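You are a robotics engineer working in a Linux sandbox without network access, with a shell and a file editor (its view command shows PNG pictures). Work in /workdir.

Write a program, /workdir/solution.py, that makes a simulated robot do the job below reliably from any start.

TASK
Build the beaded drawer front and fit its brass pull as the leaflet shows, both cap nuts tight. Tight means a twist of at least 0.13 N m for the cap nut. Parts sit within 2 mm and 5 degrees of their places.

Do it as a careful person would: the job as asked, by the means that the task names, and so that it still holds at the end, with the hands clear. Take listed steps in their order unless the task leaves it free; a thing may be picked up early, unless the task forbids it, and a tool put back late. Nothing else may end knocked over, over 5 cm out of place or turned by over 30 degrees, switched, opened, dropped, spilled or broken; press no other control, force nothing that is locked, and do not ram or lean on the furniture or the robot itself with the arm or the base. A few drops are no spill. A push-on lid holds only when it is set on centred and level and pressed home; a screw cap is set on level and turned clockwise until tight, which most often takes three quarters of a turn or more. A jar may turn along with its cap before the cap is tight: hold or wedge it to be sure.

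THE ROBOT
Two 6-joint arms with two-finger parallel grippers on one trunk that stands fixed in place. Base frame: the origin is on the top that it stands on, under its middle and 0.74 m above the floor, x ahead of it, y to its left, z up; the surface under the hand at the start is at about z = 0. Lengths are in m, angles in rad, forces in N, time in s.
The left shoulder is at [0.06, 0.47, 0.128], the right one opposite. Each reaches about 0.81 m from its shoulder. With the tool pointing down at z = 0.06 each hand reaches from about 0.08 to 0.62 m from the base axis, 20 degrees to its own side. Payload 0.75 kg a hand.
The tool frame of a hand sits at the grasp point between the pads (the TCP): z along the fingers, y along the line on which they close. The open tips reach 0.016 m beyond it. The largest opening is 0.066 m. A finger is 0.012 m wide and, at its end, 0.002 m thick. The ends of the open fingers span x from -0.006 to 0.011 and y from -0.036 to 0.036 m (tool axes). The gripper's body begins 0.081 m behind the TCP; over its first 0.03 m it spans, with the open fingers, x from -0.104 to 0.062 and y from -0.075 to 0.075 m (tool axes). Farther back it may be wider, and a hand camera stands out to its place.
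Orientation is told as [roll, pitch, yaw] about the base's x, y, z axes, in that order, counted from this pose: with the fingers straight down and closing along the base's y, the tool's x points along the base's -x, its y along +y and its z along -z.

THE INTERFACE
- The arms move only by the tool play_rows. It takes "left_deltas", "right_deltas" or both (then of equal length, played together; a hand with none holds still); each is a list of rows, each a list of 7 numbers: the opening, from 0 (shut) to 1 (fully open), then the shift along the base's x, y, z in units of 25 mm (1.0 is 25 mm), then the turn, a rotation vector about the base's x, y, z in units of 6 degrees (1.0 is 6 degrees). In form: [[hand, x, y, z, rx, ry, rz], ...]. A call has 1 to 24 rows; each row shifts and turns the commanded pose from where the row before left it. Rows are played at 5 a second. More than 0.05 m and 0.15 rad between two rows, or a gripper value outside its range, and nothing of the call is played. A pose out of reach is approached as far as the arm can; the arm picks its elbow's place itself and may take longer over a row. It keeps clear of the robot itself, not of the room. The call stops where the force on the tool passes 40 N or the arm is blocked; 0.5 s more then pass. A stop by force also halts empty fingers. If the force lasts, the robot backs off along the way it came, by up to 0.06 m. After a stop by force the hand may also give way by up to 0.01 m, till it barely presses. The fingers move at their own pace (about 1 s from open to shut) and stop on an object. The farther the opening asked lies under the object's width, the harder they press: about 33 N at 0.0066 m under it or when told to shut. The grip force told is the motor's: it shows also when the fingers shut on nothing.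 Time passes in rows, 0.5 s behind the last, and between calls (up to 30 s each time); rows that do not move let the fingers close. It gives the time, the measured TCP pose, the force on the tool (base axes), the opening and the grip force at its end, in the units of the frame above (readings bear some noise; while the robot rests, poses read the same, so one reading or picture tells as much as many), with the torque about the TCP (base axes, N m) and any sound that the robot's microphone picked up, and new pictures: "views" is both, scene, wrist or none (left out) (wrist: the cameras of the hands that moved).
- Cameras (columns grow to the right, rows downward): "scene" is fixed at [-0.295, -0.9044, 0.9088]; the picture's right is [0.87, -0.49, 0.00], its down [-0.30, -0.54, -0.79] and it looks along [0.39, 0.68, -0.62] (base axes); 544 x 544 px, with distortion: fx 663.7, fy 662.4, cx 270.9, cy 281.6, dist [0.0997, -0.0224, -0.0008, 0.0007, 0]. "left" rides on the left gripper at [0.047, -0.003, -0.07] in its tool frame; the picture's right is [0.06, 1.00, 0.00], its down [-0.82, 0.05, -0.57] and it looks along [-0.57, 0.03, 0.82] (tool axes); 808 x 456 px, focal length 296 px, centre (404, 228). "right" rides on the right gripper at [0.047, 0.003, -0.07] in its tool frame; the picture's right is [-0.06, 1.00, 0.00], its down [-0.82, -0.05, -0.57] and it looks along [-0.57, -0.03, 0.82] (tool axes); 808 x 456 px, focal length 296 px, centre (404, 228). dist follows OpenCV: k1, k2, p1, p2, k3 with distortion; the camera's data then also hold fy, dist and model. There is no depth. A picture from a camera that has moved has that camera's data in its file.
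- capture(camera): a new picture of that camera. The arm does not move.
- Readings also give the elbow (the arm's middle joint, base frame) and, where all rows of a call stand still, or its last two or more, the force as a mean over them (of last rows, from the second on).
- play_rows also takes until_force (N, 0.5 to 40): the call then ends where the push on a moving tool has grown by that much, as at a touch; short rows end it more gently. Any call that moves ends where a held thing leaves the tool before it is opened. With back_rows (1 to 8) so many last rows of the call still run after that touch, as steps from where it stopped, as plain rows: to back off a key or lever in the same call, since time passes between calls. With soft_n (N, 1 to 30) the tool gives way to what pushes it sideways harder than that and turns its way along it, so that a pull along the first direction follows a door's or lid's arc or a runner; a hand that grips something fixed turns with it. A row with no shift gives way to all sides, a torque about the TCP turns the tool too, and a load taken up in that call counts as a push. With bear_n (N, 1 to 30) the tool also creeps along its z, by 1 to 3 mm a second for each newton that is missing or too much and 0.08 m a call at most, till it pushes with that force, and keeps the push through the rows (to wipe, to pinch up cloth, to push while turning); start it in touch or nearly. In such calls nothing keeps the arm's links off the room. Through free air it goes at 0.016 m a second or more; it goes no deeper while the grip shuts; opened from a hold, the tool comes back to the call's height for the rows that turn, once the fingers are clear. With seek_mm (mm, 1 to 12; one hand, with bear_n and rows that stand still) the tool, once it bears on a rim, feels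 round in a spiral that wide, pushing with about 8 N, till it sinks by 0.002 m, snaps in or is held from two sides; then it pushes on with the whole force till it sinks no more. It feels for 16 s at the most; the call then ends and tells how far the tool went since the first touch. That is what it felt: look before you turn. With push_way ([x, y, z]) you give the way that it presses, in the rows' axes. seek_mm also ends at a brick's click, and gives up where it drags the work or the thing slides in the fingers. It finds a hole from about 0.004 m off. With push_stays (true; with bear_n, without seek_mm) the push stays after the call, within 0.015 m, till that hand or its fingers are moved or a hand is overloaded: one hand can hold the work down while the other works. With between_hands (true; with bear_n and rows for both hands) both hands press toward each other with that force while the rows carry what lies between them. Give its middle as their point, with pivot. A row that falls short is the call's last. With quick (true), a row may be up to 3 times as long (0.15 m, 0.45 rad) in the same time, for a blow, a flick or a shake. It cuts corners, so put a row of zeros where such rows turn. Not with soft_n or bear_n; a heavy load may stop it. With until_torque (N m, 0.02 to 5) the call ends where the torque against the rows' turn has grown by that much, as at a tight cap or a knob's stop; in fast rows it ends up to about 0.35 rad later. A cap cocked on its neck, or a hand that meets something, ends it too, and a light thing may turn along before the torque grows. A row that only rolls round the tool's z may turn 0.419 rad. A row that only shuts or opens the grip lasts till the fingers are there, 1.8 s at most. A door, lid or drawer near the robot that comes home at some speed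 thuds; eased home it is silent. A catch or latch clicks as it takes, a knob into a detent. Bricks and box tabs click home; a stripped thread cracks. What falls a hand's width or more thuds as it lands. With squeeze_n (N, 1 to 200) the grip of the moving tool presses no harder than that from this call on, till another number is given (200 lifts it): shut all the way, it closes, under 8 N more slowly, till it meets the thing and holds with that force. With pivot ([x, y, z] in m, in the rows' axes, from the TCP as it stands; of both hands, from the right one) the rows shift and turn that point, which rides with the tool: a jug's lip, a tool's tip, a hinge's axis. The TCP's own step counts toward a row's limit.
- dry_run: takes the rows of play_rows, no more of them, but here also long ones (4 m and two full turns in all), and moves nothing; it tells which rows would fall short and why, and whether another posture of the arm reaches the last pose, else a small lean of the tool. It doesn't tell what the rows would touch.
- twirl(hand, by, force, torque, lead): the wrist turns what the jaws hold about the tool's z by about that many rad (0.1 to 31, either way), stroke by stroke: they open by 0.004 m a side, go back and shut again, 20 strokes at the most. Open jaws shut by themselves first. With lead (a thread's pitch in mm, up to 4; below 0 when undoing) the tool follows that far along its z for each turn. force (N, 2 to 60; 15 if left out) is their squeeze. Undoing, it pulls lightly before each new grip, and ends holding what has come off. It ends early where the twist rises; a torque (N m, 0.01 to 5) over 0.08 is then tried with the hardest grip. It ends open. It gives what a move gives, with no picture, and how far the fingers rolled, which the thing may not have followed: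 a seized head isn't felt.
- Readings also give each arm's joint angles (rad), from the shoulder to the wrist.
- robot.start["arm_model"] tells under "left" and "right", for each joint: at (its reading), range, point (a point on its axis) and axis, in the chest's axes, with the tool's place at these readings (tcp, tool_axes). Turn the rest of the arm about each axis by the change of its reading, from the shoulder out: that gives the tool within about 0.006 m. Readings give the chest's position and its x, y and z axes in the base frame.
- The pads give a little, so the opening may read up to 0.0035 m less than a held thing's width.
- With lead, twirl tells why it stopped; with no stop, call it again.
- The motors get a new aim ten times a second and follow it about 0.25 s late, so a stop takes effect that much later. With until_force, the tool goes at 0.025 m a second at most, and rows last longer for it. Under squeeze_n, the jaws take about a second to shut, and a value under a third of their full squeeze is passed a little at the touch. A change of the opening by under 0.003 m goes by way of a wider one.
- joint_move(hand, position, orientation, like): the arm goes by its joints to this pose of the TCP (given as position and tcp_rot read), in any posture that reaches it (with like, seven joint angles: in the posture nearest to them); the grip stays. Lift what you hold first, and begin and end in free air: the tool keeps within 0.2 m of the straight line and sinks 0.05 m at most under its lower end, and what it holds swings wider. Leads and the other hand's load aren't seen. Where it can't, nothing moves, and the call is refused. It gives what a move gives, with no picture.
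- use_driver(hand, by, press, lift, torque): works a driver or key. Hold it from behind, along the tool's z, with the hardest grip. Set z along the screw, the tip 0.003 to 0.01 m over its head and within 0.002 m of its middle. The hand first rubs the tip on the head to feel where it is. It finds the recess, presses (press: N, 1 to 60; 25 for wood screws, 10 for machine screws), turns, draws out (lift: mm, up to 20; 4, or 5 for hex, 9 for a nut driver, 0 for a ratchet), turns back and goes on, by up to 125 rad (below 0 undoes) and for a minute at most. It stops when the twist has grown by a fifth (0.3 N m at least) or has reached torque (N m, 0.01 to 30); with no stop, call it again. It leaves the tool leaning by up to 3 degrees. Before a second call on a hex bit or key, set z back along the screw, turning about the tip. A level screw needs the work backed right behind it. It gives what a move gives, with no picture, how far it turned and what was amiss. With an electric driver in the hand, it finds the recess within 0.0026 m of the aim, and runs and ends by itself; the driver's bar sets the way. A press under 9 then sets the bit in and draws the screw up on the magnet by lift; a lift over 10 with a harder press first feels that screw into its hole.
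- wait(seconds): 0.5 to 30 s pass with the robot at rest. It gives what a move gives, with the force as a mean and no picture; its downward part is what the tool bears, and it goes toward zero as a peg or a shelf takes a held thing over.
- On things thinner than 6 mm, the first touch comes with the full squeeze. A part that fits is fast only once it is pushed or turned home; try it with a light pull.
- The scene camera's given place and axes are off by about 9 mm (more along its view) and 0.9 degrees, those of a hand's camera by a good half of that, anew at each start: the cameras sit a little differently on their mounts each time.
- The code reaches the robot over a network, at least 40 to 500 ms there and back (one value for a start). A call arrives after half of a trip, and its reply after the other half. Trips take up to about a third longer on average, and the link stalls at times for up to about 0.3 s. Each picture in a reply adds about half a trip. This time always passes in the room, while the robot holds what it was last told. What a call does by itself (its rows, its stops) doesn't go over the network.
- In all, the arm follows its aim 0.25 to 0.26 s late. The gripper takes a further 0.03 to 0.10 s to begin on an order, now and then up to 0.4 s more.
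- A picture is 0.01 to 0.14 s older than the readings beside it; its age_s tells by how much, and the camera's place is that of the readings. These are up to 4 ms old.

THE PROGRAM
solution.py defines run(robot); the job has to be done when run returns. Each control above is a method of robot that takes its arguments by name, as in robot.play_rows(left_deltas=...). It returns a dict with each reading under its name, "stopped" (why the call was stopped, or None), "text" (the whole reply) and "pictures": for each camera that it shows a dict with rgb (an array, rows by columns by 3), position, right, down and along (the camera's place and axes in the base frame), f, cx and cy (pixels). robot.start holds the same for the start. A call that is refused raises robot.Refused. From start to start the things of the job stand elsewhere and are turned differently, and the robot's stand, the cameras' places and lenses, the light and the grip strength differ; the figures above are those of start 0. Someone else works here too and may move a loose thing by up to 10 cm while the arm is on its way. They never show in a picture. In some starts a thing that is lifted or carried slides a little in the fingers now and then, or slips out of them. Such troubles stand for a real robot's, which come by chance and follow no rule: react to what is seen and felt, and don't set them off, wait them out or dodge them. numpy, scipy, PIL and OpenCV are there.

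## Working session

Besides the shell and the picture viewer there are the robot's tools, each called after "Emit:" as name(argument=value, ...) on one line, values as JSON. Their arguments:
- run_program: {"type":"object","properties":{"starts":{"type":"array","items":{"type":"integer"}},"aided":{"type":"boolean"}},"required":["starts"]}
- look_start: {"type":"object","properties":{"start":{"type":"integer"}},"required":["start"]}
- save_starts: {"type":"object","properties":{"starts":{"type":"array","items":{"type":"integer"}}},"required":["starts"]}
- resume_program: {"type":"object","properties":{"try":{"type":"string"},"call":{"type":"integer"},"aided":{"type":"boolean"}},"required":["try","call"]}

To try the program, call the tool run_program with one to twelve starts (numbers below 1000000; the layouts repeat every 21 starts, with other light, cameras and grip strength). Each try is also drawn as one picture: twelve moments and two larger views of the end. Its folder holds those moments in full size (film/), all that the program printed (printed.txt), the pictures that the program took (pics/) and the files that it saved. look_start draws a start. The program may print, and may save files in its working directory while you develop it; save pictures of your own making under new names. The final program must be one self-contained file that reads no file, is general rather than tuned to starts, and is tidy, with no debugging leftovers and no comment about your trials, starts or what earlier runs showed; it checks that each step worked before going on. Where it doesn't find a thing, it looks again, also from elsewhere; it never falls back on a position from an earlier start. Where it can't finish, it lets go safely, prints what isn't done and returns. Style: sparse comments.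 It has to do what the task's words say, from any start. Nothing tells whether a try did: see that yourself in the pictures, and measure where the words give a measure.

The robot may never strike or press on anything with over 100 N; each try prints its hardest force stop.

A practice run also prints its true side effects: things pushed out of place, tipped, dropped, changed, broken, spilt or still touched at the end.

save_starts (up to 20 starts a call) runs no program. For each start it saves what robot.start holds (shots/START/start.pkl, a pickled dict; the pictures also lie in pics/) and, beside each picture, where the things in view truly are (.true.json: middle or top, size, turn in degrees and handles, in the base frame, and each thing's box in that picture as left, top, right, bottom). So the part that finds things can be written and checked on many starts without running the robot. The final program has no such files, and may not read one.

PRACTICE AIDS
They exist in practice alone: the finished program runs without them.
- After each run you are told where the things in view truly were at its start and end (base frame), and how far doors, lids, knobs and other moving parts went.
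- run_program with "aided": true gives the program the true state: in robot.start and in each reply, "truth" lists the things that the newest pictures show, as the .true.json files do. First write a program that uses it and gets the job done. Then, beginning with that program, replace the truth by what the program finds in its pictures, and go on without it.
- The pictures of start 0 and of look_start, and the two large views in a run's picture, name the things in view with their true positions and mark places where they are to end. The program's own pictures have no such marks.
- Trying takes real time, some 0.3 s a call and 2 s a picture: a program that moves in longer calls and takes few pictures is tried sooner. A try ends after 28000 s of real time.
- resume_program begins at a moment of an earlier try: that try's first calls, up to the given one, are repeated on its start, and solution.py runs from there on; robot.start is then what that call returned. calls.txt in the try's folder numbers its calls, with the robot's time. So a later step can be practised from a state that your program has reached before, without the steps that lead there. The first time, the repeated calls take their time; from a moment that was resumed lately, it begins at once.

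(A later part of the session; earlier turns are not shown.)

```bash
cd /workdir; cat src/a_geom.py src/b_belief.py
```

```text
"""Builds the beaded drawer front and fits its brass pull.

A Kalman filter holds the arms' calibration and the pose of every part; it is fed by fitting
the parts' outlines to the hand cameras' pictures. Each part is looked at, carried, lined up
in view of its place, set down and checked.
"""
import itertools

import cv2
import numpy as np
from scipy.spatial import ConvexHull
from scipy.spatial.transform import Rotation

MM = 1e-3
DOWN = np.diag([-1.0, 1.0, -1.0, 1.0])
norm = np.linalg.norm


# ---------------------------------------------------------------- geometry

def pose(R=None, p=(0, 0, 0)):
    T = np.eye(4)
    if R is not None:
        T[:3, :3] = R
    T[:3, 3] = p
    return T


def shift(x=0.0, y=0.0, z=0.0):
    return pose(None, (x, y, z))


def turn(axis, angle):
    i, j = (axis + 1) % 3, (axis + 2) % 3
    T = np.zeros((*np.shape(angle), 4, 4))
    T[..., axis, axis] = T[..., 3, 3] = 1
    T[..., i, i] = T[..., j, j] = np.cos(angle)
    T[..., j, i] = np.sin(angle)
    T[..., i, j] = -T[..., j, i]
    return T


def flat(x, y, z, yaw):
    return shift(x, y, z) @ turn(2, yaw)


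def yaw_of(T):
    return np.arctan2(T[1, 0], T[0, 0])


def inv(T):
    return pose(T[:3, :3].T, -T[:3, :3].T @ T[:3, 3])


def apply(T, points):
    if T.ndim > 2:
        return points @ np.swapaxes(T[..., :3, :3], -1, -2) + T[..., None, :3, 3]
    return np.asarray(points) @ T[:3, :3].T + T[:3, 3]


def expand(v):
    return pose(cv2.Rodrigues(np.array(v[3:], float))[0], v[:3])


def rotvec(R):
    return Rotation.from_matrix(R[:3, :3]).as_rotvec()


def offset(T):
    return np.r_[T[:3, 3], rotvec(T)]


def adjoint(T):
    R = T[:3, :3]
    return np.block([[R, np.cross(T[:3, 3], R.T).T], [np.zeros((3, 3)), R]])


def spread(*sigma):
    """Covariance of a pose from its standard deviations in mm and mrad."""
    return np.diag(np.square(np.array(sigma, float) * MM))


def wrap(angle, period=2 * np.pi):
    return (angle + period / 2) % period - period / 2


# ---------------------------------------------------------------- shapes

GROUND, WOOD, DOWEL, BRASS, STEEL, DARK, FINGER, KNUCKLE = range(8)
YELLOWNESS = np.array([0.25, 0.0, 0.45, 0.7, -0.5, -0.5, -0.4, -0.4])


class Solid:
    """A convex body of one material."""

    def __init__(self, points, stuff):
        self.points, self.stuff = np.array(points, float), stuff
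        hull = ConvexHull(self.points)
        _, first, face = np.unique(hull.equations.round(5) + 0.0, axis=0,
                                   return_index=True, return_inverse=True)
        face = face.ravel()
        self.planes = hull.equations[first]
        self.edges = np.array([(*np.delete(hull.simplices[i], k), face[i], face[j])
                               for i, near in enumerate(hull.neighbors)
                               for k, j in enumerate(near) if face[i] < face[j]])
        normals = self.planes[self.edges[:, 2:], :3]
        self.sharp = (normals[:, 0] * normals[:, 1]).sum(1) < 0.3
        self.centre = self.points.mean(0)
        self.radius = norm(self.points - self.centre, axis=1).max()

    def hit(self, eye, rays):
        depth = np.full(len(rays), np.inf)
        to = self.centre - eye
        near = (rays @ to) ** 2 >= (to @ to - self.radius ** 2) * (rays * rays).sum(1)
        if near.any():
            slope = rays[near] @ self.planes[:, :3].T + 1e-12
            t = -(self.planes[:, :3] @ eye + self.planes[:, 3]) / slope
            enter = np.where(slope < 0, t, -np.inf).max(1)
            leave = np.where(slope > 0, t, np.inf).min(1)
            depth[near] = np.where((enter < leave) & (enter > 0), enter, np.inf)
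        return depth

    def distance(self, points):
        return (points @ self.planes[:, :3].T + self.planes[:, 3]).max(1)


def block(length, width, low, high, stuff):
    corners = itertools.product((-length / 2, length / 2), (-width / 2, width / 2), (low, high))
    return Solid(np.array(list(corners)) * MM, stuff)


def lathe(profile, stuff, x=0, y=0, sides=16):
    angles = np.arange(sides) * 2 * np.pi / sides
    return Solid([np.array([x + r * np.cos(a), y + r * np.sin(a), z]) * MM
                  for r, z in profile for a in angles], stuff)


def moulding(length):
    arc = [(4.4 * np.cos(a), 17.6 + 4.4 * np.sin(a)) for a in np.radians([0, 25, 50, 75])]
    half = [(3.0, 0), (4.4, 1.5), *arc, (0, 22)]
    return Solid([np.array([end * length / 2, side * y, z]) * MM
                  for end in (-1, 1) for side in (-1, 1) for y, z in half], BRASS)


class Shape:
    """Solids, and rings round the mouths of holes; the origin is the bottom's middle.

    turns: in how many ways it looks the same from above; depth: how far under its top it is gripped.
    """

    def __init__(self, kind, solids, rings=(), turns=2, depth=0.0):
        self.kind, self.solids, self.rings, self.depth = kind, list(solids), list(rings), depth * MM
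        self.turns = turn(2, np.arange(turns) * 2 * np.pi / turns)
        points = np.vstack([s.points for s in self.solids])
        self.size = np.ptp(points, axis=0)
        self.corners = np.array(list(itertools.product(*zip(points.min(0), points.max(0)))))
        self.upright = None

    def moved(self, T):
        return [Solid(apply(T, s.points), s.stuff) for s in self.solids], [apply(T, r) for r in self.rings]

    def joined(self, other, T):
        return Shape(self.kind, self.solids + other.moved(T)[0])

    def rolled(self, axis, degrees):
        """The pose in which it rests on the origin when it is turned over by so much."""
        T = turn(axis, np.radians(degrees)) @ shift(z=-self.size[2] / 2)
        return shift(z=-min(apply(T, s.points)[:, 2].min() for s in self.solids)) @ T

    def toppled(self, axis, degrees, turns, depth):
        shape = Shape(self.kind, *self.moved(self.rolled(axis, degrees)), turns, depth)
        shape.upright, shape.axis = self.rolled(axis, degrees), axis
        return shape


def holes(places, heights, radius):
    angles = np.arange(17) * np.pi / 8
    circle = 1.02 * radius * np.c_[np.cos(angles), np.sin(angles), 0 * angles]
    return [(circle + (x, 0, z)) * MM for x in places for z in heights]


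def finger_shape(width):
    wedge = [(x, y, 16) for x in (-2.5, 7.7) for y in (0.1, 0.9)]
    wedge += [(x, y, -55) for x in (-28.4, 21.6) for y in (7.5, 33.4)]
    knuckle = [(25.5 + 8 * np.cos(a), y, -56 + 8 * np.sin(a))
               for a in np.arange(10) * np.pi / 5 for y in (7.5, 26)]
    return Shape('fingers', (Solid((np.array(points) * MM + (0, width / 2, 0)) * (1, side, 1), stuff)
                             for points, stuff in ((wedge, FINGER), (knuckle, KNUCKLE)) for side in (-1, 1)))


DOWELS = [(a * x, b * y) for x, y in ((70, 70), (130, 50)) for a in (-1, 1) for b in (-1, 1)]
FRONT, FOOT, BAR, NUT = 'drawer front', 'foot', 'pull bar', 'cap nut'
SHAPES = {shape.kind: shape for shape in (
    Shape(FRONT, [block(300, 180, 0, 12, WOOD), block(200, 80, 12, 26, DARK)]
          + [lathe([(3, 26), (3, 62)], STEEL, x) for x in (-48, 48)]
          + [lathe([(4, 12), (4, 23), (2.5, 26)], DOWEL, x, y, 12) for x, y in DOWELS]),
    Shape('short frame piece', [block(180, 40, 0, 14, DARK)], holes((-50, 50), [14], 4.5), 2, 9.5),
    Shape('long frame piece', [block(218, 40, 0, 14, DARK)], holes((-70, 70), [14], 4.5), 2, 9.5),
    Shape('long bead', [moulding(218)], (), 2, 9.5),
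    Shape('short bead', [moulding(79)], (), 2, 9.5),
    Shape(FOOT, [block(16, 16, 0, 20, BRASS)], holes([0], (0, 20), 3.7), 4, 12),
    Shape(BAR, [block(124, 16, 0, 8, BRASS)], holes((-48, 48), (0, 8), 3.8), 2, 6.5),
    Shape(NUT, [lathe([(10.5, 0), (10.5, 12.7), (5, 14.3)], BRASS, sides=24)], holes([0], [0], 3.4), 12, 9.5))}
TOPPLED = [SHAPES[kind].toppled(*way) for kind, *way in (
    ('long bead', 0, 90, 1, 8), ('long bead', 0, 180, 2, 9.5), ('short bead', 0, 90, 1, 8),
    ('short bead', 0, 180, 2, 9.5), (FOOT, 1, 90, 2, 10), (BAR, 0, 90, 2, 8), (NUT, 1, 90, 1, 13), (NUT, 1, 180, 12, 8))]

# ---------------------------------------------------------------- what is known

class Belief:
    """Joint covariance of the errors of all arms and things."""

    def __init__(self):
        self.P = np.zeros((240, 240))
        self.free = list(range(len(self.P) // 6))
        self.nodes = []

    def enrol(self, node, covariance):
        blocks = [self.free.pop(0) for _ in range(len(covariance) // 6)]
        node.index = np.concatenate([6 * b + np.arange(6) for b in blocks])
        self.nodes.append(node)
        self.loosen(node.index, covariance)

    def forget(self, node):
        self.P[node.index] = self.P[:, node.index] = 0
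        self.free += list(node.index[::6] // 6)
        self.nodes.remove(node)

    def loosen(self, index, covariance):
        self.P[np.ix_(index, index)] += covariance

    def rewrite(self, index, rows):
        self.P[index] = rows @ self.P
        self.P[:, index] = self.P @ rows.T

    def relative(self, node, base=None):
        """Pose of a node seen from another, and how its error, in its own axes, follows the state."""
        T, A = node.frame()
        B, C = base.frame() if base else (np.eye(4), 0)
        return inv(B) @ T, adjoint(inv(T)) @ (A - C)

    def update(self, H, noise, information, evidence):
        """Takes in a measurement of H @ error + noise, given in information form."""
        S = H @ self.P @ H.T + noise
        gain = self.P @ H.T @ np.linalg.inv(S)
        after = np.linalg.inv(np.linalg.inv(S) + information)
        self.P -= gain @ (S - after) @ gain.T
        self.P = (self.P + self.P.T) / 2
        change = gain @ after @ evidence
        for node in self.nodes:
            node.correct(change[node.index])

    def observe(self, H, miss, sigma):
        information = np.diag(1 / np.square(sigma))
        self.update(H, 1e-10 * np.eye(len(H)), information, information @ miss)


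class Thing:
    """A rigid thing that lies in the room or rides on a parent."""

    def __init__(self, belief, shape, local, covariance, parent=None):
        self.belief, self.shape, self.local, self.parent = belief, shape, local, parent
        self.kind = shape and shape.kind
        belief.enrol(self, covariance)

    @property
    def pose(self):
        return self.parent.pose @ self.local if self.parent else self.local

    def frame(self):
        B, A = self.parent.frame() if self.parent else (np.eye(4), np.zeros((6, len(self.belief.P))))
        T = B @ self.local
        A[:, self.index] += adjoint(T)
        return T, A

    def correct(self, change):
        self.local = self.local @ expand(change)

    def loosen(self, *sigma):
        self.belief.loosen(self.index, spread(*sigma))

    def relabel(self, symmetry):
        self.belief.rewrite(self.index, adjoint(inv(symmetry)) @ np.eye(len(self.belief.P))[self.index])
        self.local = self.local @ symmetry

    def attach(self, parent):
        self.local, H = self.belief.relative(self, parent)
        self.belief.rewrite(self.index, H)
        self.parent = parent


class Linkage:
    """An arm's kinematics, with the offsets and the sag that its readings leave out."""

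    AXES = (2, 1, 1, 2, 1, 2)
    LOW = np.array([-3.0, -1.55, 0.27, -1.5, 0.35, -2.98])
    HIGH = np.array([3.0, 1.38, 2.8, 1.5, 2.15, 2.98])
    WOBBLE = spread(0.8, 0.8, 0.8, 2.5, 2.5, 3)

    def __init__(self, belief, side, start):
        self.belief, self.side = belief, side
        model = start['arm_model'][side]
        joints = np.array([p for p, a in zip(model['point'], model['axis']) if norm(a) > 0.5])
        self.shoulder = joints[1] + start['chest position']
        self.links = norm(np.diff([joints[1], joints[2], joints[4], model['tcp']], axis=0), axis=1)
        self.error = np.zeros(18)
        covariance = np.diag(np.r_[[0.025] * 6, 0, 0.02, 0.02, 0, 0.02, 0, [0] * 6] ** 2)
        covariance[12:, 12:] = self.WOBBLE
        belief.enrol(self, covariance)
        self.q = self.solve(self.reading(start))
        self.width = start[side + '_grip_width']
        mount = inv(self.reading(start)) @ camera_pose(start['pictures'][side])
        self.camera = Thing(belief, None, mount, spread(6, 6, 6, 10, 10, 10), self)

    def reading(self, reply):
        R = Rotation.from_euler('xyz', reply[self.side + '_tcp_rot']).as_matrix()
        return pose(R, reply[self.side + '_position']) @ DOWN

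    def take(self, reply):
        q = self.solve(self.reading(reply))
        keep = np.exp(-norm(q - self.q) / 1.5)
        wobble = self.index[12:]
        self.belief.rewrite(wobble, keep * np.eye(len(self.belief.P))[wobble])
        self.belief.loosen(wobble, (1 - keep ** 2) * self.WOBBLE)
        self.error[12:] *= keep
        self.q, self.width = q, reply[self.side + '_grip_width']

    def chain(self, q):
        """Tool pose at these joint angles, and each joint's twist about the origin."""
        T, points, axes = shift(*self.shoulder), [], []
        for axis, angle, link in zip(self.AXES, q, (0, *self.links[:2], 0, 0, self.links[2])):
            points.append(T[:3, 3])
            axes.append(T[:3, axis])
            T = T @ turn(axis, angle) @ shift(z=link)
        return T, np.hstack([np.cross(points, axes), axes]).T

    def solve(self, T):
        """Joint angles for a tool pose, or for a stack of them."""
        upper, fore, hand = self.links
        x, y, z = np.moveaxis(T[..., :3, 3] - hand * T[..., :3, 2] - self.shoulder, -1, 0)
        bend = (x * x + y * y + z * z - upper ** 2 - fore ** 2) / (2 * upper * fore)
        elbow = np.arccos(np.clip(bend, -1, 1))
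        lift = np.arctan2(np.hypot(x, y), z) - np.arctan2(fore * np.sin(elbow), upper + fore * np.cos(elbow))
        waist = np.arctan2(y, x)
        W = np.swapaxes(turn(2, waist) @ turn(1, lift + elbow), -1, -2) @ T
        return np.stack([waist, lift, elbow, np.arctan2(W[..., 1, 2], W[..., 0, 2]),
                         np.arccos(np.clip(W[..., 2, 2], -1, 1)), np.arctan2(W[..., 2, 1], -W[..., 2, 0])], -1)

    def levers(self, q):
        T, twists = self.chain(q)
        return twists[2] + twists[3] * T[1, 3] - twists[4] * T[0, 3]

    def slack(self, q):
        return self.error[:6] + self.error[6:12] * self.levers(q)

    def true_pose(self, q):
        return self.chain(q + self.slack(q))[0] @ expand(self.error[12:])

    def joints_for(self, T):
        q = self.solve(T @ inv(expand(self.error[12:])))
        return q - self.slack(q)

    def leeway(self, T):
        """How far the joint nearest to its limit is from it."""
        q = self.solve(T) - self.slack(self.q)
        return np.minimum(q - self.LOW, self.HIGH - q).min(-1)

    @property
    def pose(self):
        return self.true_pose(self.q)

    def frame(self):
        T, twists = self.chain(self.q + self.slack(self.q))
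        T = T @ expand(self.error[12:])
        A = np.zeros((6, len(self.belief.P)))
        A[:, self.index] = np.hstack([twists, twists * self.levers(self.q), adjoint(T)])
        return T, A

    def correct(self, change):
        self.error += change


def camera_pose(picture):
    u, _, v = np.linalg.svd(np.array([picture['right'], picture['down'], picture['along']]).T)
    return pose(u @ v, picture['position'])
```

```bash
cd /workdir; cat src/c_view.py
```

```text
# ---------------------------------------------------------------- fitting outlines to a picture

LINEAR = ((np.arange(256) / 255) ** 2.2).astype(np.float32)
NOISE = np.random.default_rng(0).standard_normal((600, 6))
NOISE[0] = 0
STRESS = 3
# bands of a bead's section, in mm from its middle, that are flat at its base and curved at its top
BEAD_BANDS = [((0, 0, 1), [(0, y, 10.8) for y in (-2.2, -1, 0, 1, 2.2)])] + [
    ((0, side, 0), [(0, 4.3 * side, z) for z in (5, 6.5, 7.5, 8.5)]) for side in (-1, 1)]


def expected_contrast(inside, outside):
    """Weights for the steps in yellowness and in lightness across an edge: with their signs, then without."""
    if STEEL in (inside, outside) and {inside, outside} <= {STEEL, DARK}:
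        return 0, 0, 2.5, 2.0
    if inside == BRASS and outside < BRASS:
        return -1.0, 0, 2.3, 1.0
    step = YELLOWNESS[outside] - YELLOWNESS[inside]
    yellow, light = 3.3 * np.sign(step) * (abs(step) > 0.2), 0.8 * ((inside >= DARK) - (outside >= DARK))
    return yellow, light, 0, 0 if light else 0.7 if yellow else 2.5


CONTRAST = np.array([[expected_contrast(i, o) for o in range(8)] for i in range(8)])


class Fit:
    """seen: edge points in view; support: the share of them that the picture bears out."""

    def __init__(self, step, information=None, evidence=None, seen=0.0, support=0.0, strength=0.0):
        self.step, self.information, self.evidence = step, information, evidence
        self.seen, self.support, self.strength = seen, support, strength
        self.good = seen >= 15 and support > 0.55


class View:
    """One picture of a hand camera. Poses here are in the camera's frame."""

    def __init__(self, picture):
        self.f = picture['f']
        self.centre = np.array([picture['cx'], picture['cy']]) - 0.5
        self.linear = LINEAR[picture['rgb']]
        logs = np.log(cv2.GaussianBlur(self.linear, (0, 0), 0.7) + 0.006)
        self.light = logs[..., 1].copy()
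        self.red, self.yellow = logs[..., 0] - self.light, self.light - logs[..., 2]
        self.features = np.dstack([self.yellow, self.light])
        self.hide([])

    def hide(self, polygons):
        self.hidden = np.ones(self.light.shape, np.uint8)
        self.hidden[1:-1, 1:-1] = 0
        for polygon in polygons:
            cv2.fillConvexPoly(self.hidden, cv2.convexHull(np.int32(np.round(polygon))), 1)
        self.buried = cv2.erode(self.hidden, np.ones((25, 25), np.uint8))
        self.hidden = cv2.dilate(self.hidden, np.ones((3, 3), np.uint8))

    def hide_fingers(self, shape, T):
        rows, columns = self.light.shape
        parts = [self.project(apply(T, s.points)) for s in shape.solids]
        skirts = []
        for wedge, knuckle in zip(parts[:2], parts[2:]):
            border = 0 if knuckle[:, 0].mean() < self.centre[0] else columns
            skirts.append(np.vstack([knuckle, wedge[4:], [(border, 0.78 * rows), (border, rows)]]))
        self.hide(parts + skirts)

    def project(self, points):
        return points[..., :2] / np.maximum(points[..., 2:], 0.005) * self.f + self.centre

    def rays(self, pixels):
        return np.c_[(pixels - self.centre) / self.f, np.ones(len(pixels))]

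    def sample(self, image, pixels, outside=0):
        return cv2.remap(image, np.float32(pixels), None, cv2.INTER_LINEAR,
                         borderMode=cv2.BORDER_CONSTANT, borderValue=outside)

    def cast(self, scene, pixels):
        rays = self.rays(pixels)
        depth, stuff = np.full(len(rays), np.inf), np.full(len(rays), GROUND)
        for shape, T in scene:
            eye, local = inv(T)[:3, 3], rays @ T[:3, :3]
            for solid in shape.solids:
                t = solid.hit(eye, local)
                stuff[t < depth] = solid.stuff
                depth = np.minimum(depth, t)
        return depth, stuff

    def segments(self, shape, T):
        """Silhouettes, creases and rims: their ends, a point on the inner side, material and line number."""
        eye, found = inv(T)[:3, 3], []
        for k, solid in enumerate(shape.solids):
            facing = (solid.planes[:, :3] @ eye + solid.planes[:, 3] > 0)[solid.edges[:, 2:]].sum(1)
            pick = np.flatnonzero((facing == 1) | (facing == 2) & solid.sharp & (solid.stuff < FINGER))
            ends = solid.points[solid.edges[pick, :2]]
            found.append((ends[:, 0], ends[:, 1], np.tile(solid.centre, (len(pick), 1)),
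                          np.full(len(pick), solid.stuff), facing[pick] == 1))
        for ring in shape.rings:
            found.append((ring[:-1], ring[1:], np.tile(ring[1:].mean(0), (16, 1)),
                          np.full(16, shape.solids[0].stuff), np.zeros(16, bool)))
        return [np.concatenate(column) for column in zip(*found)]

    def edge_points(self, shape, T, scene):
        """Points on the visible edges, with the contrast that each should show."""
        a, b, inner, stuff, outer = self.segments(shape, T)
        A, B = apply(T, a), apply(T, b)
        length = norm(A - B, axis=1) * self.f / np.maximum(0.09, (A[:, 2] + B[:, 2]) / 2)
        along = np.cumsum(length)
        marks = np.arange(0.5, along[-1], 2.0)
        line = np.searchsorted(along, marks)
        points = b[line] + (a - b)[line] * ((along[line] - marks) / length[line])[:, None]
        P = apply(T, points)
        pixels = self.project(P)
        shown = (P[:, 2] > 0.03) & np.all(abs(pixels - self.centre) < self.centre + 20, axis=1)
        if shown.any():
            shown[shown] = self.sample(self.buried, pixels[None, shown])[0] == 0
        long = (norm(a - b, axis=1) > 0.045)[line]
        keep = np.concatenate([group[::1 + len(group) // 220]
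                               for group in (np.flatnonzero(shown & long), np.flatnonzero(shown & ~long))])
        points, P, pixels, line = points[keep], P[keep], pixels[keep], line[keep]
        # the ends of a long part are few points, but they alone tell its length and its place along it
        stress = np.where(long[keep] | (shape.kind not in NEEDED) | ~long.any(), 1, STRESS)
        normal = np.cross(A, B)
        normal = (normal * -np.sign((normal * apply(T, inner)).sum(1, keepdims=True)))[line, :2]
        normal /= norm(normal, axis=1, keepdims=True) + 1e-12
        offsets = np.concatenate([pixels, pixels + 2.5 * normal, pixels - 2.5 * normal])
        depth, seen = (v.reshape(3, -1) for v in self.cast([(shape, T), *scene], offsets))
        inside, outside = stuff[line], seen[1]
        contrast = CONTRAST[inside, outside]
        strong = outer[line] & (contrast[:, :2] != 0).any(1)
        ok = (depth[0] > P[:, 2] - 1.2 * MM) & (seen[2] == inside)
        ok &= (inside != KNUCKLE) & (outside < FINGER) & (strong | (inside != FINGER))
        return points[ok], normal[ok], contrast[ok], line[ok], strong[ok], stress[ok]

    def motion(self, points, normal, T):
        P = apply(T, points)
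        g = self.f / P[:, 2:] * np.c_[normal, -(normal * P[:, :2]).sum(1) / P[:, 2]] @ T[:3, :3]
        return self.project(P), np.c_[g, np.cross(points, g)]

    def profiles(self, pixels, normal, contrast, reach):
        """Edge strength at each half pixel from -reach to reach along the normals."""
        t = np.arange(-2 * reach - 3, 2 * reach + 4) / 2
        grid = pixels[:, None] + normal[:, None] * t[:, None]
        values, hidden = self.sample(self.features, grid), self.sample(self.hidden, grid, 1) > 0
        step = values[:, 6:] - values[:, :-6]
        strength = (step * contrast[:, None, :2] + abs(step) * contrast[:, None, 2:]).sum(2)
        hidden = hidden[:, 6:] | hidden[:, :-6]
        return np.where(hidden, 0, strength), hidden

    def locate(self, pixels, normal, at):
        """Refines edge positions on the linear colours, where blur is even on both sides."""
        t = np.arange(-4, 5) / 2
        for _ in range(2):
            colour = self.sample(self.linear, pixels[:, None] + normal[:, None] * (at[:, None] + t)[..., None])
            low, high = colour[:, 0], colour[:, -1]
            weight = (high - low) / (high + low + 0.01) ** 2
            rise = ((colour - low[:, None]) * weight[:, None]).sum(2)
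            share = np.clip(rise / (rise[:, -1:] + 1e-9), 0, 1)
            at = at + np.clip(2.25 - share.sum(1) / 2, -1, 1)
        return at

    def looks(self, pixels, normal):
        """How sharp each edge is, unlike grain or shade, and how much yellower its inner side is."""
        across = self.sample(self.features, pixels[:, None] + normal[:, None] * np.arange(-8, 6)[:, None])
        bend = abs(across[:, 6:] - 2 * across[:, 4:-2] + across[:, 2:-4]) @ (1, 4)
        inner = across[:, :8] - across[:, 10:13].mean(1, keepdims=True)
        gain = (inner[..., 0] + 0.3 * np.maximum(inner[..., 1], 0)).max(1)
        return np.tanh(bend[:, 1:].max(1)), np.tanh(5 * np.maximum(gain, 0))

    def roundness(self, shape, T):
        """Positive if the shading says that a bead's round side is where this pose has it."""
        T = T if shape.upright is None else T @ shape.upright
        eye, total = inv(T)[:3, 3], 0.0
        along = np.linspace(-0.46, 0.46, 50)[:, None, None] * (shape.size[0], 0, 0)
        for end, (normal, section) in itertools.product((1, -1), BEAD_BANDS):
            points = along + (np.array(section) * (0, 1, end) + (0, 0, 11)) * MM
            sight = eye - points[:, 0]
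            pixels = self.project(apply(T, points))
            shown = ~self.sample(self.hidden, pixels, 1).any(1) & (sight @ normal * (end if normal[2] else 1)
                                                                   > 0.55 * norm(sight, axis=1))
            swing = np.ptp(self.sample(self.light, pixels), axis=1)[shown]
            total += end * np.tanh(swing / 0.1 - 1).sum()
        return total

    def hollowness(self, shape, T):
        """How clearly the picture shows each hole that faces the camera, from -1 to 1, summed."""
        total, shifts = 0.0, np.array(list(itertools.product(np.arange(-2, 2.1, 0.5), repeat=2)))
        for ring in shape.rings:
            ring = apply(T, ring[1:])
            middle = ring.mean(0)
            outward = middle - apply(T, shape.solids[0].centre)
            facing = -outward @ middle / norm(outward) / norm(middle)
            if facing > 0.25 and not self.sample(self.hidden, self.project(ring)[None], 1).any():
                inner, outer = (self.sample(self.light, shifts[:, None] + self.project(middle + f * (ring - middle)))
                                for f in (0.7, 1.3))
                total += facing * np.tanh(np.median(outer - inner, axis=1).max() / 0.15 - 1)
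        return total

    def search(self, edges, T, step, S, scale):
        """Best of many poses drawn from the prior, in ever smaller clouds."""
        points, normal, contrast, _, strong, stress = edges
        pixels, J = self.motion(points, normal, T @ expand(step))
        root, stiffness = np.linalg.cholesky(S), np.linalg.inv(S)
        sway = np.sqrt(np.mean(np.square(J @ root).sum(1))) * scale
        reach = int(np.clip(3.5 * sway + 2, 4, 60))
        strength, hidden = self.profiles(pixels, normal, contrast, reach)
        votes = np.float32(np.where(hidden, 0.2, np.tanh(strength)))
        weight = np.where(strong, stress, 0.5) * min(1, 80 / len(points))
        move = np.zeros(6)
        while True:
            span = 2 * int(sway / 2) + 1
            soft = cv2.blur(cv2.dilate(votes, np.ones((1, span), np.uint8)), (span, 1))
            tries = move + 1.2 * scale * NOISE @ root.T
            at = np.clip(np.rint(2 * (tries @ J.T + reach)).astype(int), 0, 4 * reach)
            total = step + tries
            score = soft[np.arange(len(points)), at] @ weight - 0.5 * (total @ stiffness * total).sum(1)
            move = tries[score.argmax()]
            sway, scale = sway / 2, scale / 2
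            if sway < 0.6:
                return step + move

    def covers(self, shape, T):
        """How well a pose is shown: the share of it in view, over its distance."""
        P = apply(T, np.linspace(shape.corners, shape.corners[::-1], 7).reshape(-1, 3))
        shown = (self.sample(self.hidden, self.project(P)[None], 1)[0] == 0) & (P[:, 2] > 0.03)
        return shown.mean() / norm(T[:3, 3]) if norm(T[:3, 3]) < 0.6 else 0.0

    def best_fit(self, shape, T, S, scene, tries, starts=()):
        starts = [*starts, *NOISE[:tries] @ np.linalg.cholesky(S).T]
        return max((self.fit(shape, T, S, scene, start) for start in starts),
                   key=lambda fit: fit.strength * min(fit.seen, 40))

    def fit(self, shape, T, S, scene, step):
        """Most likely correction of the pose T, whose error has the covariance S."""
        stiffness = np.linalg.inv(S)
        for scale in (1.0, 0.4, None):
            edges = self.edge_points(shape, T @ expand(step), scene)
            if len(edges[0]) < 10:
                return Fit(step)
            if scale:
                step = self.search(edges, T, step, S, scale)
        points, normal, contrast, line, strong, stress = edges
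        rows, rounded = np.arange(len(points)), 'bead' in shape.kind
        for tolerance in (2.0, 1.2, 0.8):
            pixels, J = self.motion(points, normal, T @ expand(step))
            strength, hidden = self.profiles(pixels, normal, contrast, 4)
            t = np.arange(-8, 9) / 2
            peak = (strength / (1 + (t / (2 * tolerance)) ** 2)).argmax(1)
            visible = ~hidden[:, 5:12].any(1)
            found = visible & (strength[rows, peak] > 0.35)
            miss = self.locate(pixels, normal, t[peak])
            # the last unknown is how far blur and glare make the outline swell
            J = np.c_[J, strong]
            prior = np.zeros((7, 7))
            prior[:6, :6], prior[6, 6] = stiffness, 1 / (1.5 if rounded else 0.3) ** 2
            variance = (0.5 ** 2 + np.bincount(line, found)[line] * 0.25 ** 2) * np.where(strong, 1, 3)
            change = np.zeros(7)
            for _ in range(3):
                weight = found / variance / (1 + ((miss - J @ change) / tolerance) ** 2) ** 2
                information = J.T @ (J * weight[:, None])
                change = np.linalg.solve(information + prior, J.T @ (weight * miss) - prior @ np.r_[step, 0])
            step = step + change[:6]
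        swell = information[6, 6] + prior[6, 6]
        information = information[:6, :6] - np.outer(information[:6, 6], information[6, :6]) / swell
        crisp, golden = self.looks(pixels + normal * (J @ change)[:, None], normal)
        agree = found & (abs(miss - J @ change) < 1.5) & ((crisp > 0.45) | ~strong)
        count = visible * np.where(strong, 1, 0.3)
        share = count / max(count.sum(), 1)
        merit = agree * np.tanh(strength[rows, peak])
        if shape.solids[0].stuff == BRASS:
            snug = 0.6 + 0.4 * agree if rounded else 0.3 + 0.7 * found * np.exp(-((miss - J @ change) / 1.0) ** 2)
            merit = np.where(strong, crisp * golden * snug, merit)
        strength = np.average(merit, weights=share * np.where(strong, stress, 1) + 1e-9)
        return Fit(step, information, (information + stiffness) @ step, count.sum(), share @ agree, strength)
```

```bash
cd /workdir; cat src/d_world.py
```

```text
# ---------------------------------------------------------------- finding and following things

NEEDED = {'short frame piece': 2, 'long frame piece': 2, 'long bead': 2, 'short bead': 2,
          FOOT: 2, BAR: 1, NUT: 2}
LOOKALIKES = [('short frame piece', 'long frame piece'), ('long bead', 'short bead', BAR), (FOOT, NUT)]
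JITTER = spread(0.1, 0.1, 0.1, 0.5, 0.5, 0.5)
TRUNK = 0.04
CELL, CORNER, CELLS = 1.5 * MM, np.array([-0.12, -0.66]), (620, 880)


def opened(mask, radius):
    """The part of a map's mask that discs of this radius cover."""
    core = cv2.distanceTransform(np.uint8(mask), cv2.DIST_L2, 3) * CELL > radius
    return cv2.distanceTransform(np.uint8(~core), cv2.DIST_L2, 3) * CELL < radius + 2 * CELL


def footprint(points):
    return cv2.convexHull(np.int32(np.round((points[:, :2] - CORNER) / CELL)))


def disc(centre, radius):
    middle = np.int32((centre - CORNER) / CELL).tolist()
    return cv2.circle(np.zeros(CELLS[::-1], np.uint8), middle, int(radius / CELL), 1, -1)


class Plan:
    """A picture laid onto a map of the table."""

    def __init__(self, view):
        C = inv(view.pose) @ shift(*CORNER, 0.012)
        K = np.array([[view.f, 0, view.centre[0]], [0, view.f, view.centre[1]], [0, 0, 1]])
        H = K @ np.c_[C[:3, :2] * CELL, C[:3, 3]]
        rows, columns = np.indices(view.light.shape)
        rays = view.rays(np.c_[columns.ravel(), rows.ravel()]) @ view.pose[2, :3]
        usable = (view.hidden == 0) & (rays.reshape(rows.shape) < -0.55)
        layers = np.dstack([view.yellow, view.light, view.red, np.float32(usable)])
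        layers = cv2.warpPerspective(layers, H, CELLS, flags=cv2.INTER_LINEAR | cv2.WARP_INVERSE_MAP)
        ahead = H[2, 0] * np.arange(CELLS[0]) + H[2, 1] * np.arange(CELLS[1])[:, None] + H[2, 2] > 0.03
        self.shown = (layers[..., 3] > 0.99) & ahead
        bright = np.percentile(view.light[usable][::7], 70)
        warm = usable & (view.light > bright - 0.7)
        warm &= view.yellow > np.percentile(view.yellow[warm][::7], 85) - 0.6
        self.yellow = layers[..., 0] - np.percentile(view.yellow[warm][::7], 70)
        self.light = layers[..., 1] - bright
        red = layers[..., 2] - np.median(view.red[warm][::7])
        self.wood = self.shown & (self.yellow > -0.58) & (self.light > -1.5) & (red > -0.4)
        self.glare = self.shown & (layers[..., 1] > -0.05)
        self.eye, self.ground = view.pose[:3, 3], self.wood | self.glare
        self.taken = np.zeros(CELLS[::-1], np.uint8)

    def onto(self, points, height):
        """Where the lines of sight through these points meet a level."""
        return self.eye + (points - self.eye) * (self.eye[2] - height) / (self.eye[2] - points[..., 2:])

    def admit(self, things, stuff):
        """Lets a part lie on or against known things, and blots out those of its own material."""
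        ground = np.uint8(self.ground)
        for thing in things:
            for solid in thing.shape.solids:
                hull = footprint(self.onto(apply(thing.pose, solid.points), 0.012))
                cv2.fillConvexPoly(ground, hull, 1)
                if solid.stuff == stuff:
                    cv2.polylines(cv2.fillConvexPoly(self.taken, hull, 1), [hull], True, 1, 2)
        self.ground = ground > 0

    def masks(self, stuff):
        if stuff == BRASS:
            return [self.yellow > level for level in np.arange(-0.45, 0.75, 0.1)]
        dark = [self.light < -d for d in (0.9, 1.4, 1.9)] + [self.yellow < -d for d in (0.5, 0.65)]
        return dark + [mask & ~opened(mask & self.shown, 0.031) for mask in dark[1::2]]

    def patches(self, stuff):
        """Boxes round the patches of this material that lie among wood: x, y, length, width, yaw."""
        for mask in self.masks(stuff):
            mask = np.uint8(mask & self.shown & (self.taken == 0))
            for contour in cv2.findContours(mask, cv2.RETR_LIST, cv2.CHAIN_APPROX_SIMPLE)[0]:
                area = -cv2.contourArea(contour, True)
                if area * CELL ** 2 < (9 * MM) ** 2:
                    continue
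                middle, (a, b), angle = cv2.minAreaRect(contour)
                corners = cv2.boxPoints((middle, (a + 6, b + 6), angle))
                around = np.linspace(corners, np.roll(corners, 1, axis=0), 8).reshape(-1, 2)
                i, j = np.clip(around, 0, np.array(CELLS) - 1).astype(int).T
                if area > 0.55 * a * b and self.ground[j, i].sum() > max(6, 0.6 * self.shown[j, i].sum()):
                    yield (*(CORNER + CELL * np.array(middle)), (max(a, b) + 1) * CELL, (min(a, b) + 1) * CELL,
                           np.radians(angle + 90 * (b > a)))

    def guesses(self, shapes, level):
        """Poses that the patches suggest, as (whole, shape, x, y, yaw); a cut patch may be either end."""
        patches = {}
        for shape in shapes:
            stuff, (length, width, height) = shape.solids[0].stuff, shape.size
            if stuff not in patches:
                patches[stuff] = list(self.patches(stuff))
            length, width = max(length, width), min(length, width)
            for x, y, a, b, yaw in patches[stuff]:
                middle = np.array([x, y, 0.012])
                middle = self.onto(middle, level(shape, *self.onto(middle, 0.03)[:2])[0] + height / 2)
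                a, b = np.array([a, b]) * (self.eye[2] - middle[2]) / (self.eye[2] - 0.012)
                if 0.7 * width - 2 * MM < b < 1.15 * width + height and a < 1.08 * length + height:
                    whole = a > 0.88 * length - 3 * MM
                    ends = [0] if whole else [length - a, a - length] if a > max(0.45 * length, 0.045) else []
                    for end in ends:
                        yield whole, shape, *(middle[:2] + end / 2 * np.array([np.cos(yaw), np.sin(yaw)])), yaw

    def best_match(self, shape, region):
        """Where the map is most like a shape's dark top with wood all round it: score, x, y and yaw."""
        matches, region = [], np.ascontiguousarray(region[::4, ::4])
        image = np.float32(self.wood) - (self.shown & ~self.wood & ~self.glare)
        image = cv2.resize(image, None, fx=0.25, fy=0.25, interpolation=cv2.INTER_AREA)
        for yaw in np.radians(np.arange(0, 180, 4)):
            dark = np.zeros((280, 280), np.uint8)
            for solid in shape.solids:
                if solid.stuff == DARK:
                    points = apply(flat(*CORNER + 140 * CELL, 0, yaw), solid.points)
                    cv2.fillConvexPoly(dark, footprint(points), 1)
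            near = cv2.dilate(dark, np.ones((27, 27))) - dark
            pattern = np.float32(near / near.sum() - dark / dark.sum())
            pattern = 16 * cv2.resize(pattern, None, fx=0.25, fy=0.25, interpolation=cv2.INTER_AREA)
            _, score, _, at = cv2.minMaxLoc(cv2.filter2D(image, -1, pattern, borderType=cv2.BORDER_CONSTANT), region)
            matches.append((score, *(CORNER + 4 * CELL * np.array(at)), yaw))
        return max(matches)


def overlap(*placed):
    """The share of the smaller of two placed shapes that lies over or under the larger."""
    (small, T), (large, U) = sorted(placed, key=lambda pair: np.prod(pair[0].size[:2]))
    grid = np.array(list(itertools.product(np.linspace(-0.5, 0.5, 25), np.linspace(-0.5, 0.5, 5), [0.5]))) * small.size
    grid = apply(T, grid)[:, :2] - apply(U, large.size * (0, 0, 0.5))[:2]
    return np.all(abs(grid @ turn(2, yaw_of(U))[:2, :2]) < large.size[:2] / 2, axis=1).mean()


def postures(kind):
    return [SHAPES[kind]] + [shape for shape in TOPPLED if shape.kind == kind]


def tumbled(shape):
    """Doubt about the pose of a part that has fallen and may lean on something."""
    length, width, _ = shape.size
    return spread(4, 4, 6, min(250, 8 / width), min(120, 9 / length), np.clip(8 / length, 60, 300))


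_OFFERS = []
LONG = 0


class World:
    def __init__(self):
        self.belief = Belief()
        self.things = []
        self.front, self.needed = None, dict(NEEDED)
        self.clear = np.zeros(CELLS[::-1], np.uint8)
        self.heights, self.bad_spots = np.zeros(CELLS[::-1]), []

    def add(self, shape, T, covariance, parent=None):
        thing = Thing(self.belief, shape, T, covariance, parent)
        self.things.append(thing)
        return thing

    def tie(self, thing, view):
        """A thing that was placed on the table by a view shares that view's error along the table."""
        view.arm.take(view.reply)
        shared = adjoint(inv(thing.pose)) @ view.arm.camera.frame()[1] * np.array([1, 1, 0, 0, 0, 1])[:, None]
        self.belief.rewrite(thing.index, np.eye(len(self.belief.P))[thing.index] + shared)
        view.arm.take(view.arm.reply)

    def remove(self, thing):
        self.things.remove(thing)
        self.belief.forget(thing)

    def merge(self, part, local):
        self.front.shape = self.front.shape.joined(part.shape, local)
        self.needed[part.kind] -= 1
        self.remove(part)

    def open_view(self, arm):
        """The arm's newest picture, with the camera's mount calibrated on the fingers."""
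        view, fingers = View(arm.reply['pictures'][arm.side]), finger_shape(arm.width)
        T, H = self.belief.relative(arm, arm.camera)
        S = H @ self.belief.P @ H.T + 4 * JITTER
        view.held = [(t.shape, T @ t.local) for t in self.things if t.parent is arm]
        fit = view.best_fit(fingers, T, S, view.held, 16 if S[0, 0] > (2 * MM) ** 2 else 1)
        if fit.support > 0.6 and fit.seen > 30:
            self.belief.update(H, 4 * JITTER, fit.information, fit.evidence)
        view.hide_fingers(fingers, inv(arm.camera.local))
        view.arm, view.reply, view.pose = arm, arm.reply, arm.camera.pose
        return view

    def scene(self, view, without=None):
        back = inv(view.pose)
        hands = [t.parent for t in self.things if isinstance(t.parent, Linkage) and t.parent is not view.arm]
        return ([(t.shape, back @ t.pose) for t in self.things if t is not without]
                + [(finger_shape(hand.width), back @ hand.pose) for hand in hands])

    def follow(self, view, thing, tries=1, starts=()):
        """Fits a thing where it is expected, and learns from the fit if the picture bears it out."""
        T, H = self.belief.relative(thing, view.arm.camera)
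        if not view.covers(thing.shape, T):
            return Fit(np.zeros(6))
        S = H @ self.belief.P @ H.T + JITTER
        fit = view.best_fit(thing.shape, T, S, self.scene(view, thing), tries, starts)
        if fit.good:
            self.belief.update(H, JITTER, fit.information, fit.evidence)
            view.pose = view.arm.camera.pose
        return fit

    def sighting(self, view):
        """The drawer front in a view whose camera may be far from where it is read: score and pose in the view."""
        shape, region = SHAPES[FRONT], np.ones(CELLS[::-1], np.uint8)
        if self.front:
            shape, region = self.front.shape, disc(self.front.pose[:2, 3], 0.16)
        likeness, x, y, yaw = Plan(view).best_match(shape, region)
        if likeness > (0.4 if self.front else 0.9):
            T = inv(view.pose) @ flat(x, y, 0, yaw)
            fit = view.best_fit(shape, T, spread(8, 8, 12, 40, 40, 40), view.held, 6)
            if fit.seen > 80 and fit.support > 0.7:
                return fit.seen * fit.strength ** 4, T @ expand(fit.step)
        return 0, None

    def register(self, view, T):
        """Ties the drawer front to where a view shows it."""
        T = view.pose @ T
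        if self.front is None:
            self.front = self.add(SHAPES[FRONT], flat(*T[:2, 3], 0, yaw_of(T)), spread(40, 40, 0.2, 1, 1, 800))
        change = inv(self.front.pose) @ T
        if change[0, 0] < 0:
            change = change @ turn(2, np.pi)
        return self.follow(view, self.front, 1, [offset(change)]).good

    def calibrate(self, views):
        """Ties one arm's views to the drawer front, beginning with the one that shows it best."""
        arm, sightings = views[0].arm, [self.sighting(view) for view in views]
        order = sorted(range(len(views)), key=lambda k: -sightings[k][0])
        found = sightings[order[0]][0] > 0
        for k in order if found else ():
            view, T = views[k], sightings[k][1]
            arm.take(view.reply)
            view.pose = arm.camera.pose
            if k == order[0]:
                found = self.register(view, T)
            else:
                self.follow(view, self.front, 3)
        for view in views:
            arm.take(view.reply)
            view.pose = arm.camera.pose
        arm.take(arm.reply)
        return found

    def on_front(self, x, y):
        return np.all(abs(apply(inv(self.front.pose), (x, y, 0))[:2]) < self.front.shape.size[:2] / 2)

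    def level(self, shape, x, y):
        """Likely height of a loose thing's bottom there, and the doubt about it in mm."""
        if self.on_front(x, y):
            return 0.027, 5
        return 0.011 if shape is SHAPES[BAR] else 0.004, 3

    def rate(self, views, shape, T, P, tries):
        """Fits a guess in the views that show it best; gives its mean strength, its pose and their covariance."""
        noise, fits = spread(1.5, 1.5, 1.5, 3, 3, 3), []
        cover = [view.covers(shape, inv(view.pose) @ T) for view in views]
        for k in np.argsort(cover)[::-1][:4]:
            if cover[k] < 0.4 * max(cover) or not cover[k]:
                break
            tries = 1 if any(f.good for f in fits) else tries
            fit = views[k].best_fit(shape, inv(views[k].pose) @ T, P + noise, self.scene(views[k]), tries)
            if fit.good:
                gain = P @ np.linalg.inv(P + noise)
                after = np.linalg.inv(np.linalg.inv(P + noise) + fit.information)
                T, P = T @ expand(gain @ fit.step), P - gain @ (P + noise - after) @ gain.T
            if fit.seen > 10:
                fits.append(fit)
                if not any(f.good for f in fits) and len(fits) > 1:
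                    break
        if not any(f.good for f in fits):
            return 0.0, T, P
        return np.average([f.strength for f in fits], weights=[f.seen for f in fits]), T, P

    def loose(self, kind):
        return [thing for thing in self.things if thing.kind == kind]

    def missing(self):
        return [kind for kind, count in self.needed.items() if len(self.loose(kind)) < count]

    def occupied(self, shape, T, fallen=False):
        """Whether a known thing is there; a part that has fallen may lie on others."""
        return any(overlap((shape, T), (t.shape, t.pose)) > 0.5 * fallen for t in self.things
                   if t.parent is None and not (fallen and t.shape.solids[0].stuff != shape.solids[0].stuff))

    def offers(self, views, guesses, fallen=False):
        for _, shape, x, y, yaw in distinct(guesses):
            z, doubt = self.level(shape, x, y)
            T = flat(x, y, z, yaw)
            if np.hypot(x, abs(y) - 0.47) < 0.74 and x < 0.7 and not self.occupied(shape, T, fallen):
                length = shape.size[0]
                P = tumbled(shape) if fallen else spread(3 + LONG * length, 3, doubt, 1, 1, 400 if length < 0.03 else 30)
                yield *self.rate(views, shape, T, P, 5 if fallen or shape.kind == FOOT else 2), shape

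    def accept(self, views, shape, T, P):
        thing = self.add(shape, T, 2 * P + spread(3, 3, 2, 1, 1, 50))
        self.tie(thing, max(views, key=lambda view: view.covers(shape, inv(view.pose) @ T)))
        return thing

    def discover(self, views):
        """Adds the missing parts that stand in these views, and maps the bare wood."""
        guesses = []
        for view in views:
            plan = Plan(view)
            guesses += plan.guesses([SHAPES[kind] for kind in self.missing()], self.level)
            self.clear |= opened(plan.wood, 0.012) & plan.wood
        known, offers = len(self.things), []
        for whole in (True, False):
            wanted = [guess for guess in guesses if guess[0] == whole and guess[1].kind in self.missing()]
            for thing in self.things[known:]:
                self.remove(thing)
            offers += self.offers(views, wanted)
            _OFFERS[:] = offers
            for strength, T, P, shape in sorted(offers, key=lambda o: (0.45 - o[0]) * max(o[3].size[0], 0.025)):
                enough = strength > (0.6 if 'bead' in shape.kind else 0.52)
                if enough and shape.kind in self.missing() and not self.occupied(shape, T):
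                    self.accept(views, shape, T, P).strength = strength
        for thing in self.things:
            hull = footprint(apply(thing.pose, thing.shape.corners))
            cv2.polylines(cv2.fillConvexPoly(self.clear, hull, 1), [hull], True, 1, 14)
        self.heights = np.minimum(0.27, 1.8 * CELL * cv2.distanceTransform(1 - self.clear, cv2.DIST_L2, 3))
        self.heights[disc(np.zeros(2), TRUNK) > 0] = 0.5

    def leads(self, views, kind, near=None):
        """Poses, the likeliest first, at which a part may have come down in any posture."""
        shapes, guesses, leads = postures(kind)[:2], [], []
        for view in views:
            plan = Plan(view)
            plan.admit([t for t in self.things if t.parent is None], shapes[0].solids[0].stuff)
            guesses += plan.guesses(shapes, self.level)

        def away(point):
            return 0 if near is None else norm(point - near[:2, 3])
        if near is not None:
            guesses += [(True, shape, *near[:2, 3], yaw_of(near)) for shape in shapes]
        offers = self.offers(views, [g for g in guesses if away(g[2:4]) < 0.2], True)
        for strength, T, _, shape in sorted(offers, key=lambda o: away(o[1][:2, 3]) - o[0]):
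            _OFFERS.append((strength, T, _, shape))
            T = T @ shift(z=shape.size[2] / 2)
            if strength > 0.5 and all(norm(T[:2, 3] - U[:2, 3]) > 0.015 for U in leads):
                leads.append(T)
        return leads

    def examine(self, views, kind, middle):
        """Tries all ways in which a part may lie about this middle, and adds it if one is borne out."""
        middle, trials, results = flat(*middle[:3, 3], yaw_of(middle)), [], []
        for shape in postures(kind):
            if 'bead' in kind:
                ways = turn(0, np.radians([0, 45] if shape in postures(kind)[:2] else []))
            else:
                ways = turn(2, np.arange(0, 2 * np.pi / len(shape.turns), np.pi / 4) if kind in (FOOT, NUT) else [0])
            trials += [(shape, middle @ way @ shift(z=-shape.size[2] / 2)) for way in ways]
        for shape, T in trials:
            _, T, P = self.rate(views, shape, T, tumbled(shape), 4)
            strength, T, P = self.rate(views, shape, T, 4 * P, 1)
            holes = sum(view.hollowness(shape, inv(view.pose) @ T) for view in views) if kind in (FOOT, NUT) else 0
            results.append((strength + 0.03 * holes, shape, T, P))
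        strength, shape, T, P = max(results, key=lambda result: result[0])
        if 'bead' in kind and T[2, 2] < np.sqrt(0.5):
            # it is rolled so far that its other pair of sides is the one to grip
            middle, shape = T @ shift(z=shape.size[2] / 2), postures(kind)[shape is SHAPES[kind]]
            ways = middle @ turn(0, np.radians([-90, 90])) @ shift(z=-shape.size[2] / 2)
            T = ways[ways[:, 2, 2].argmax()]
        note('  examine', kind, postures(kind).index(shape), '%.2f' % strength, T[:3, 3] * 1e3, 'lean %.0f' % np.degrees(np.arccos(T[2, 2])))
        if strength > 0.66 and not self.occupied(shape, T, True):
            return self.accept(views, shape, T, P + spread(0, 0, 0, 60, 0, 0))


def distinct(guesses):
    kept = []
    for guess in guesses:
        _, shape, x, y, yaw = guess
        period = 2 * np.pi / len(shape.turns)
        if not any(g[1] is shape and np.hypot(g[2] - x, g[3] - y) < 7 * MM and abs(wrap(g[4] - yaw, period)) < 0.8
                   for g in kept):
            kept.append(guess)
    return kept
```

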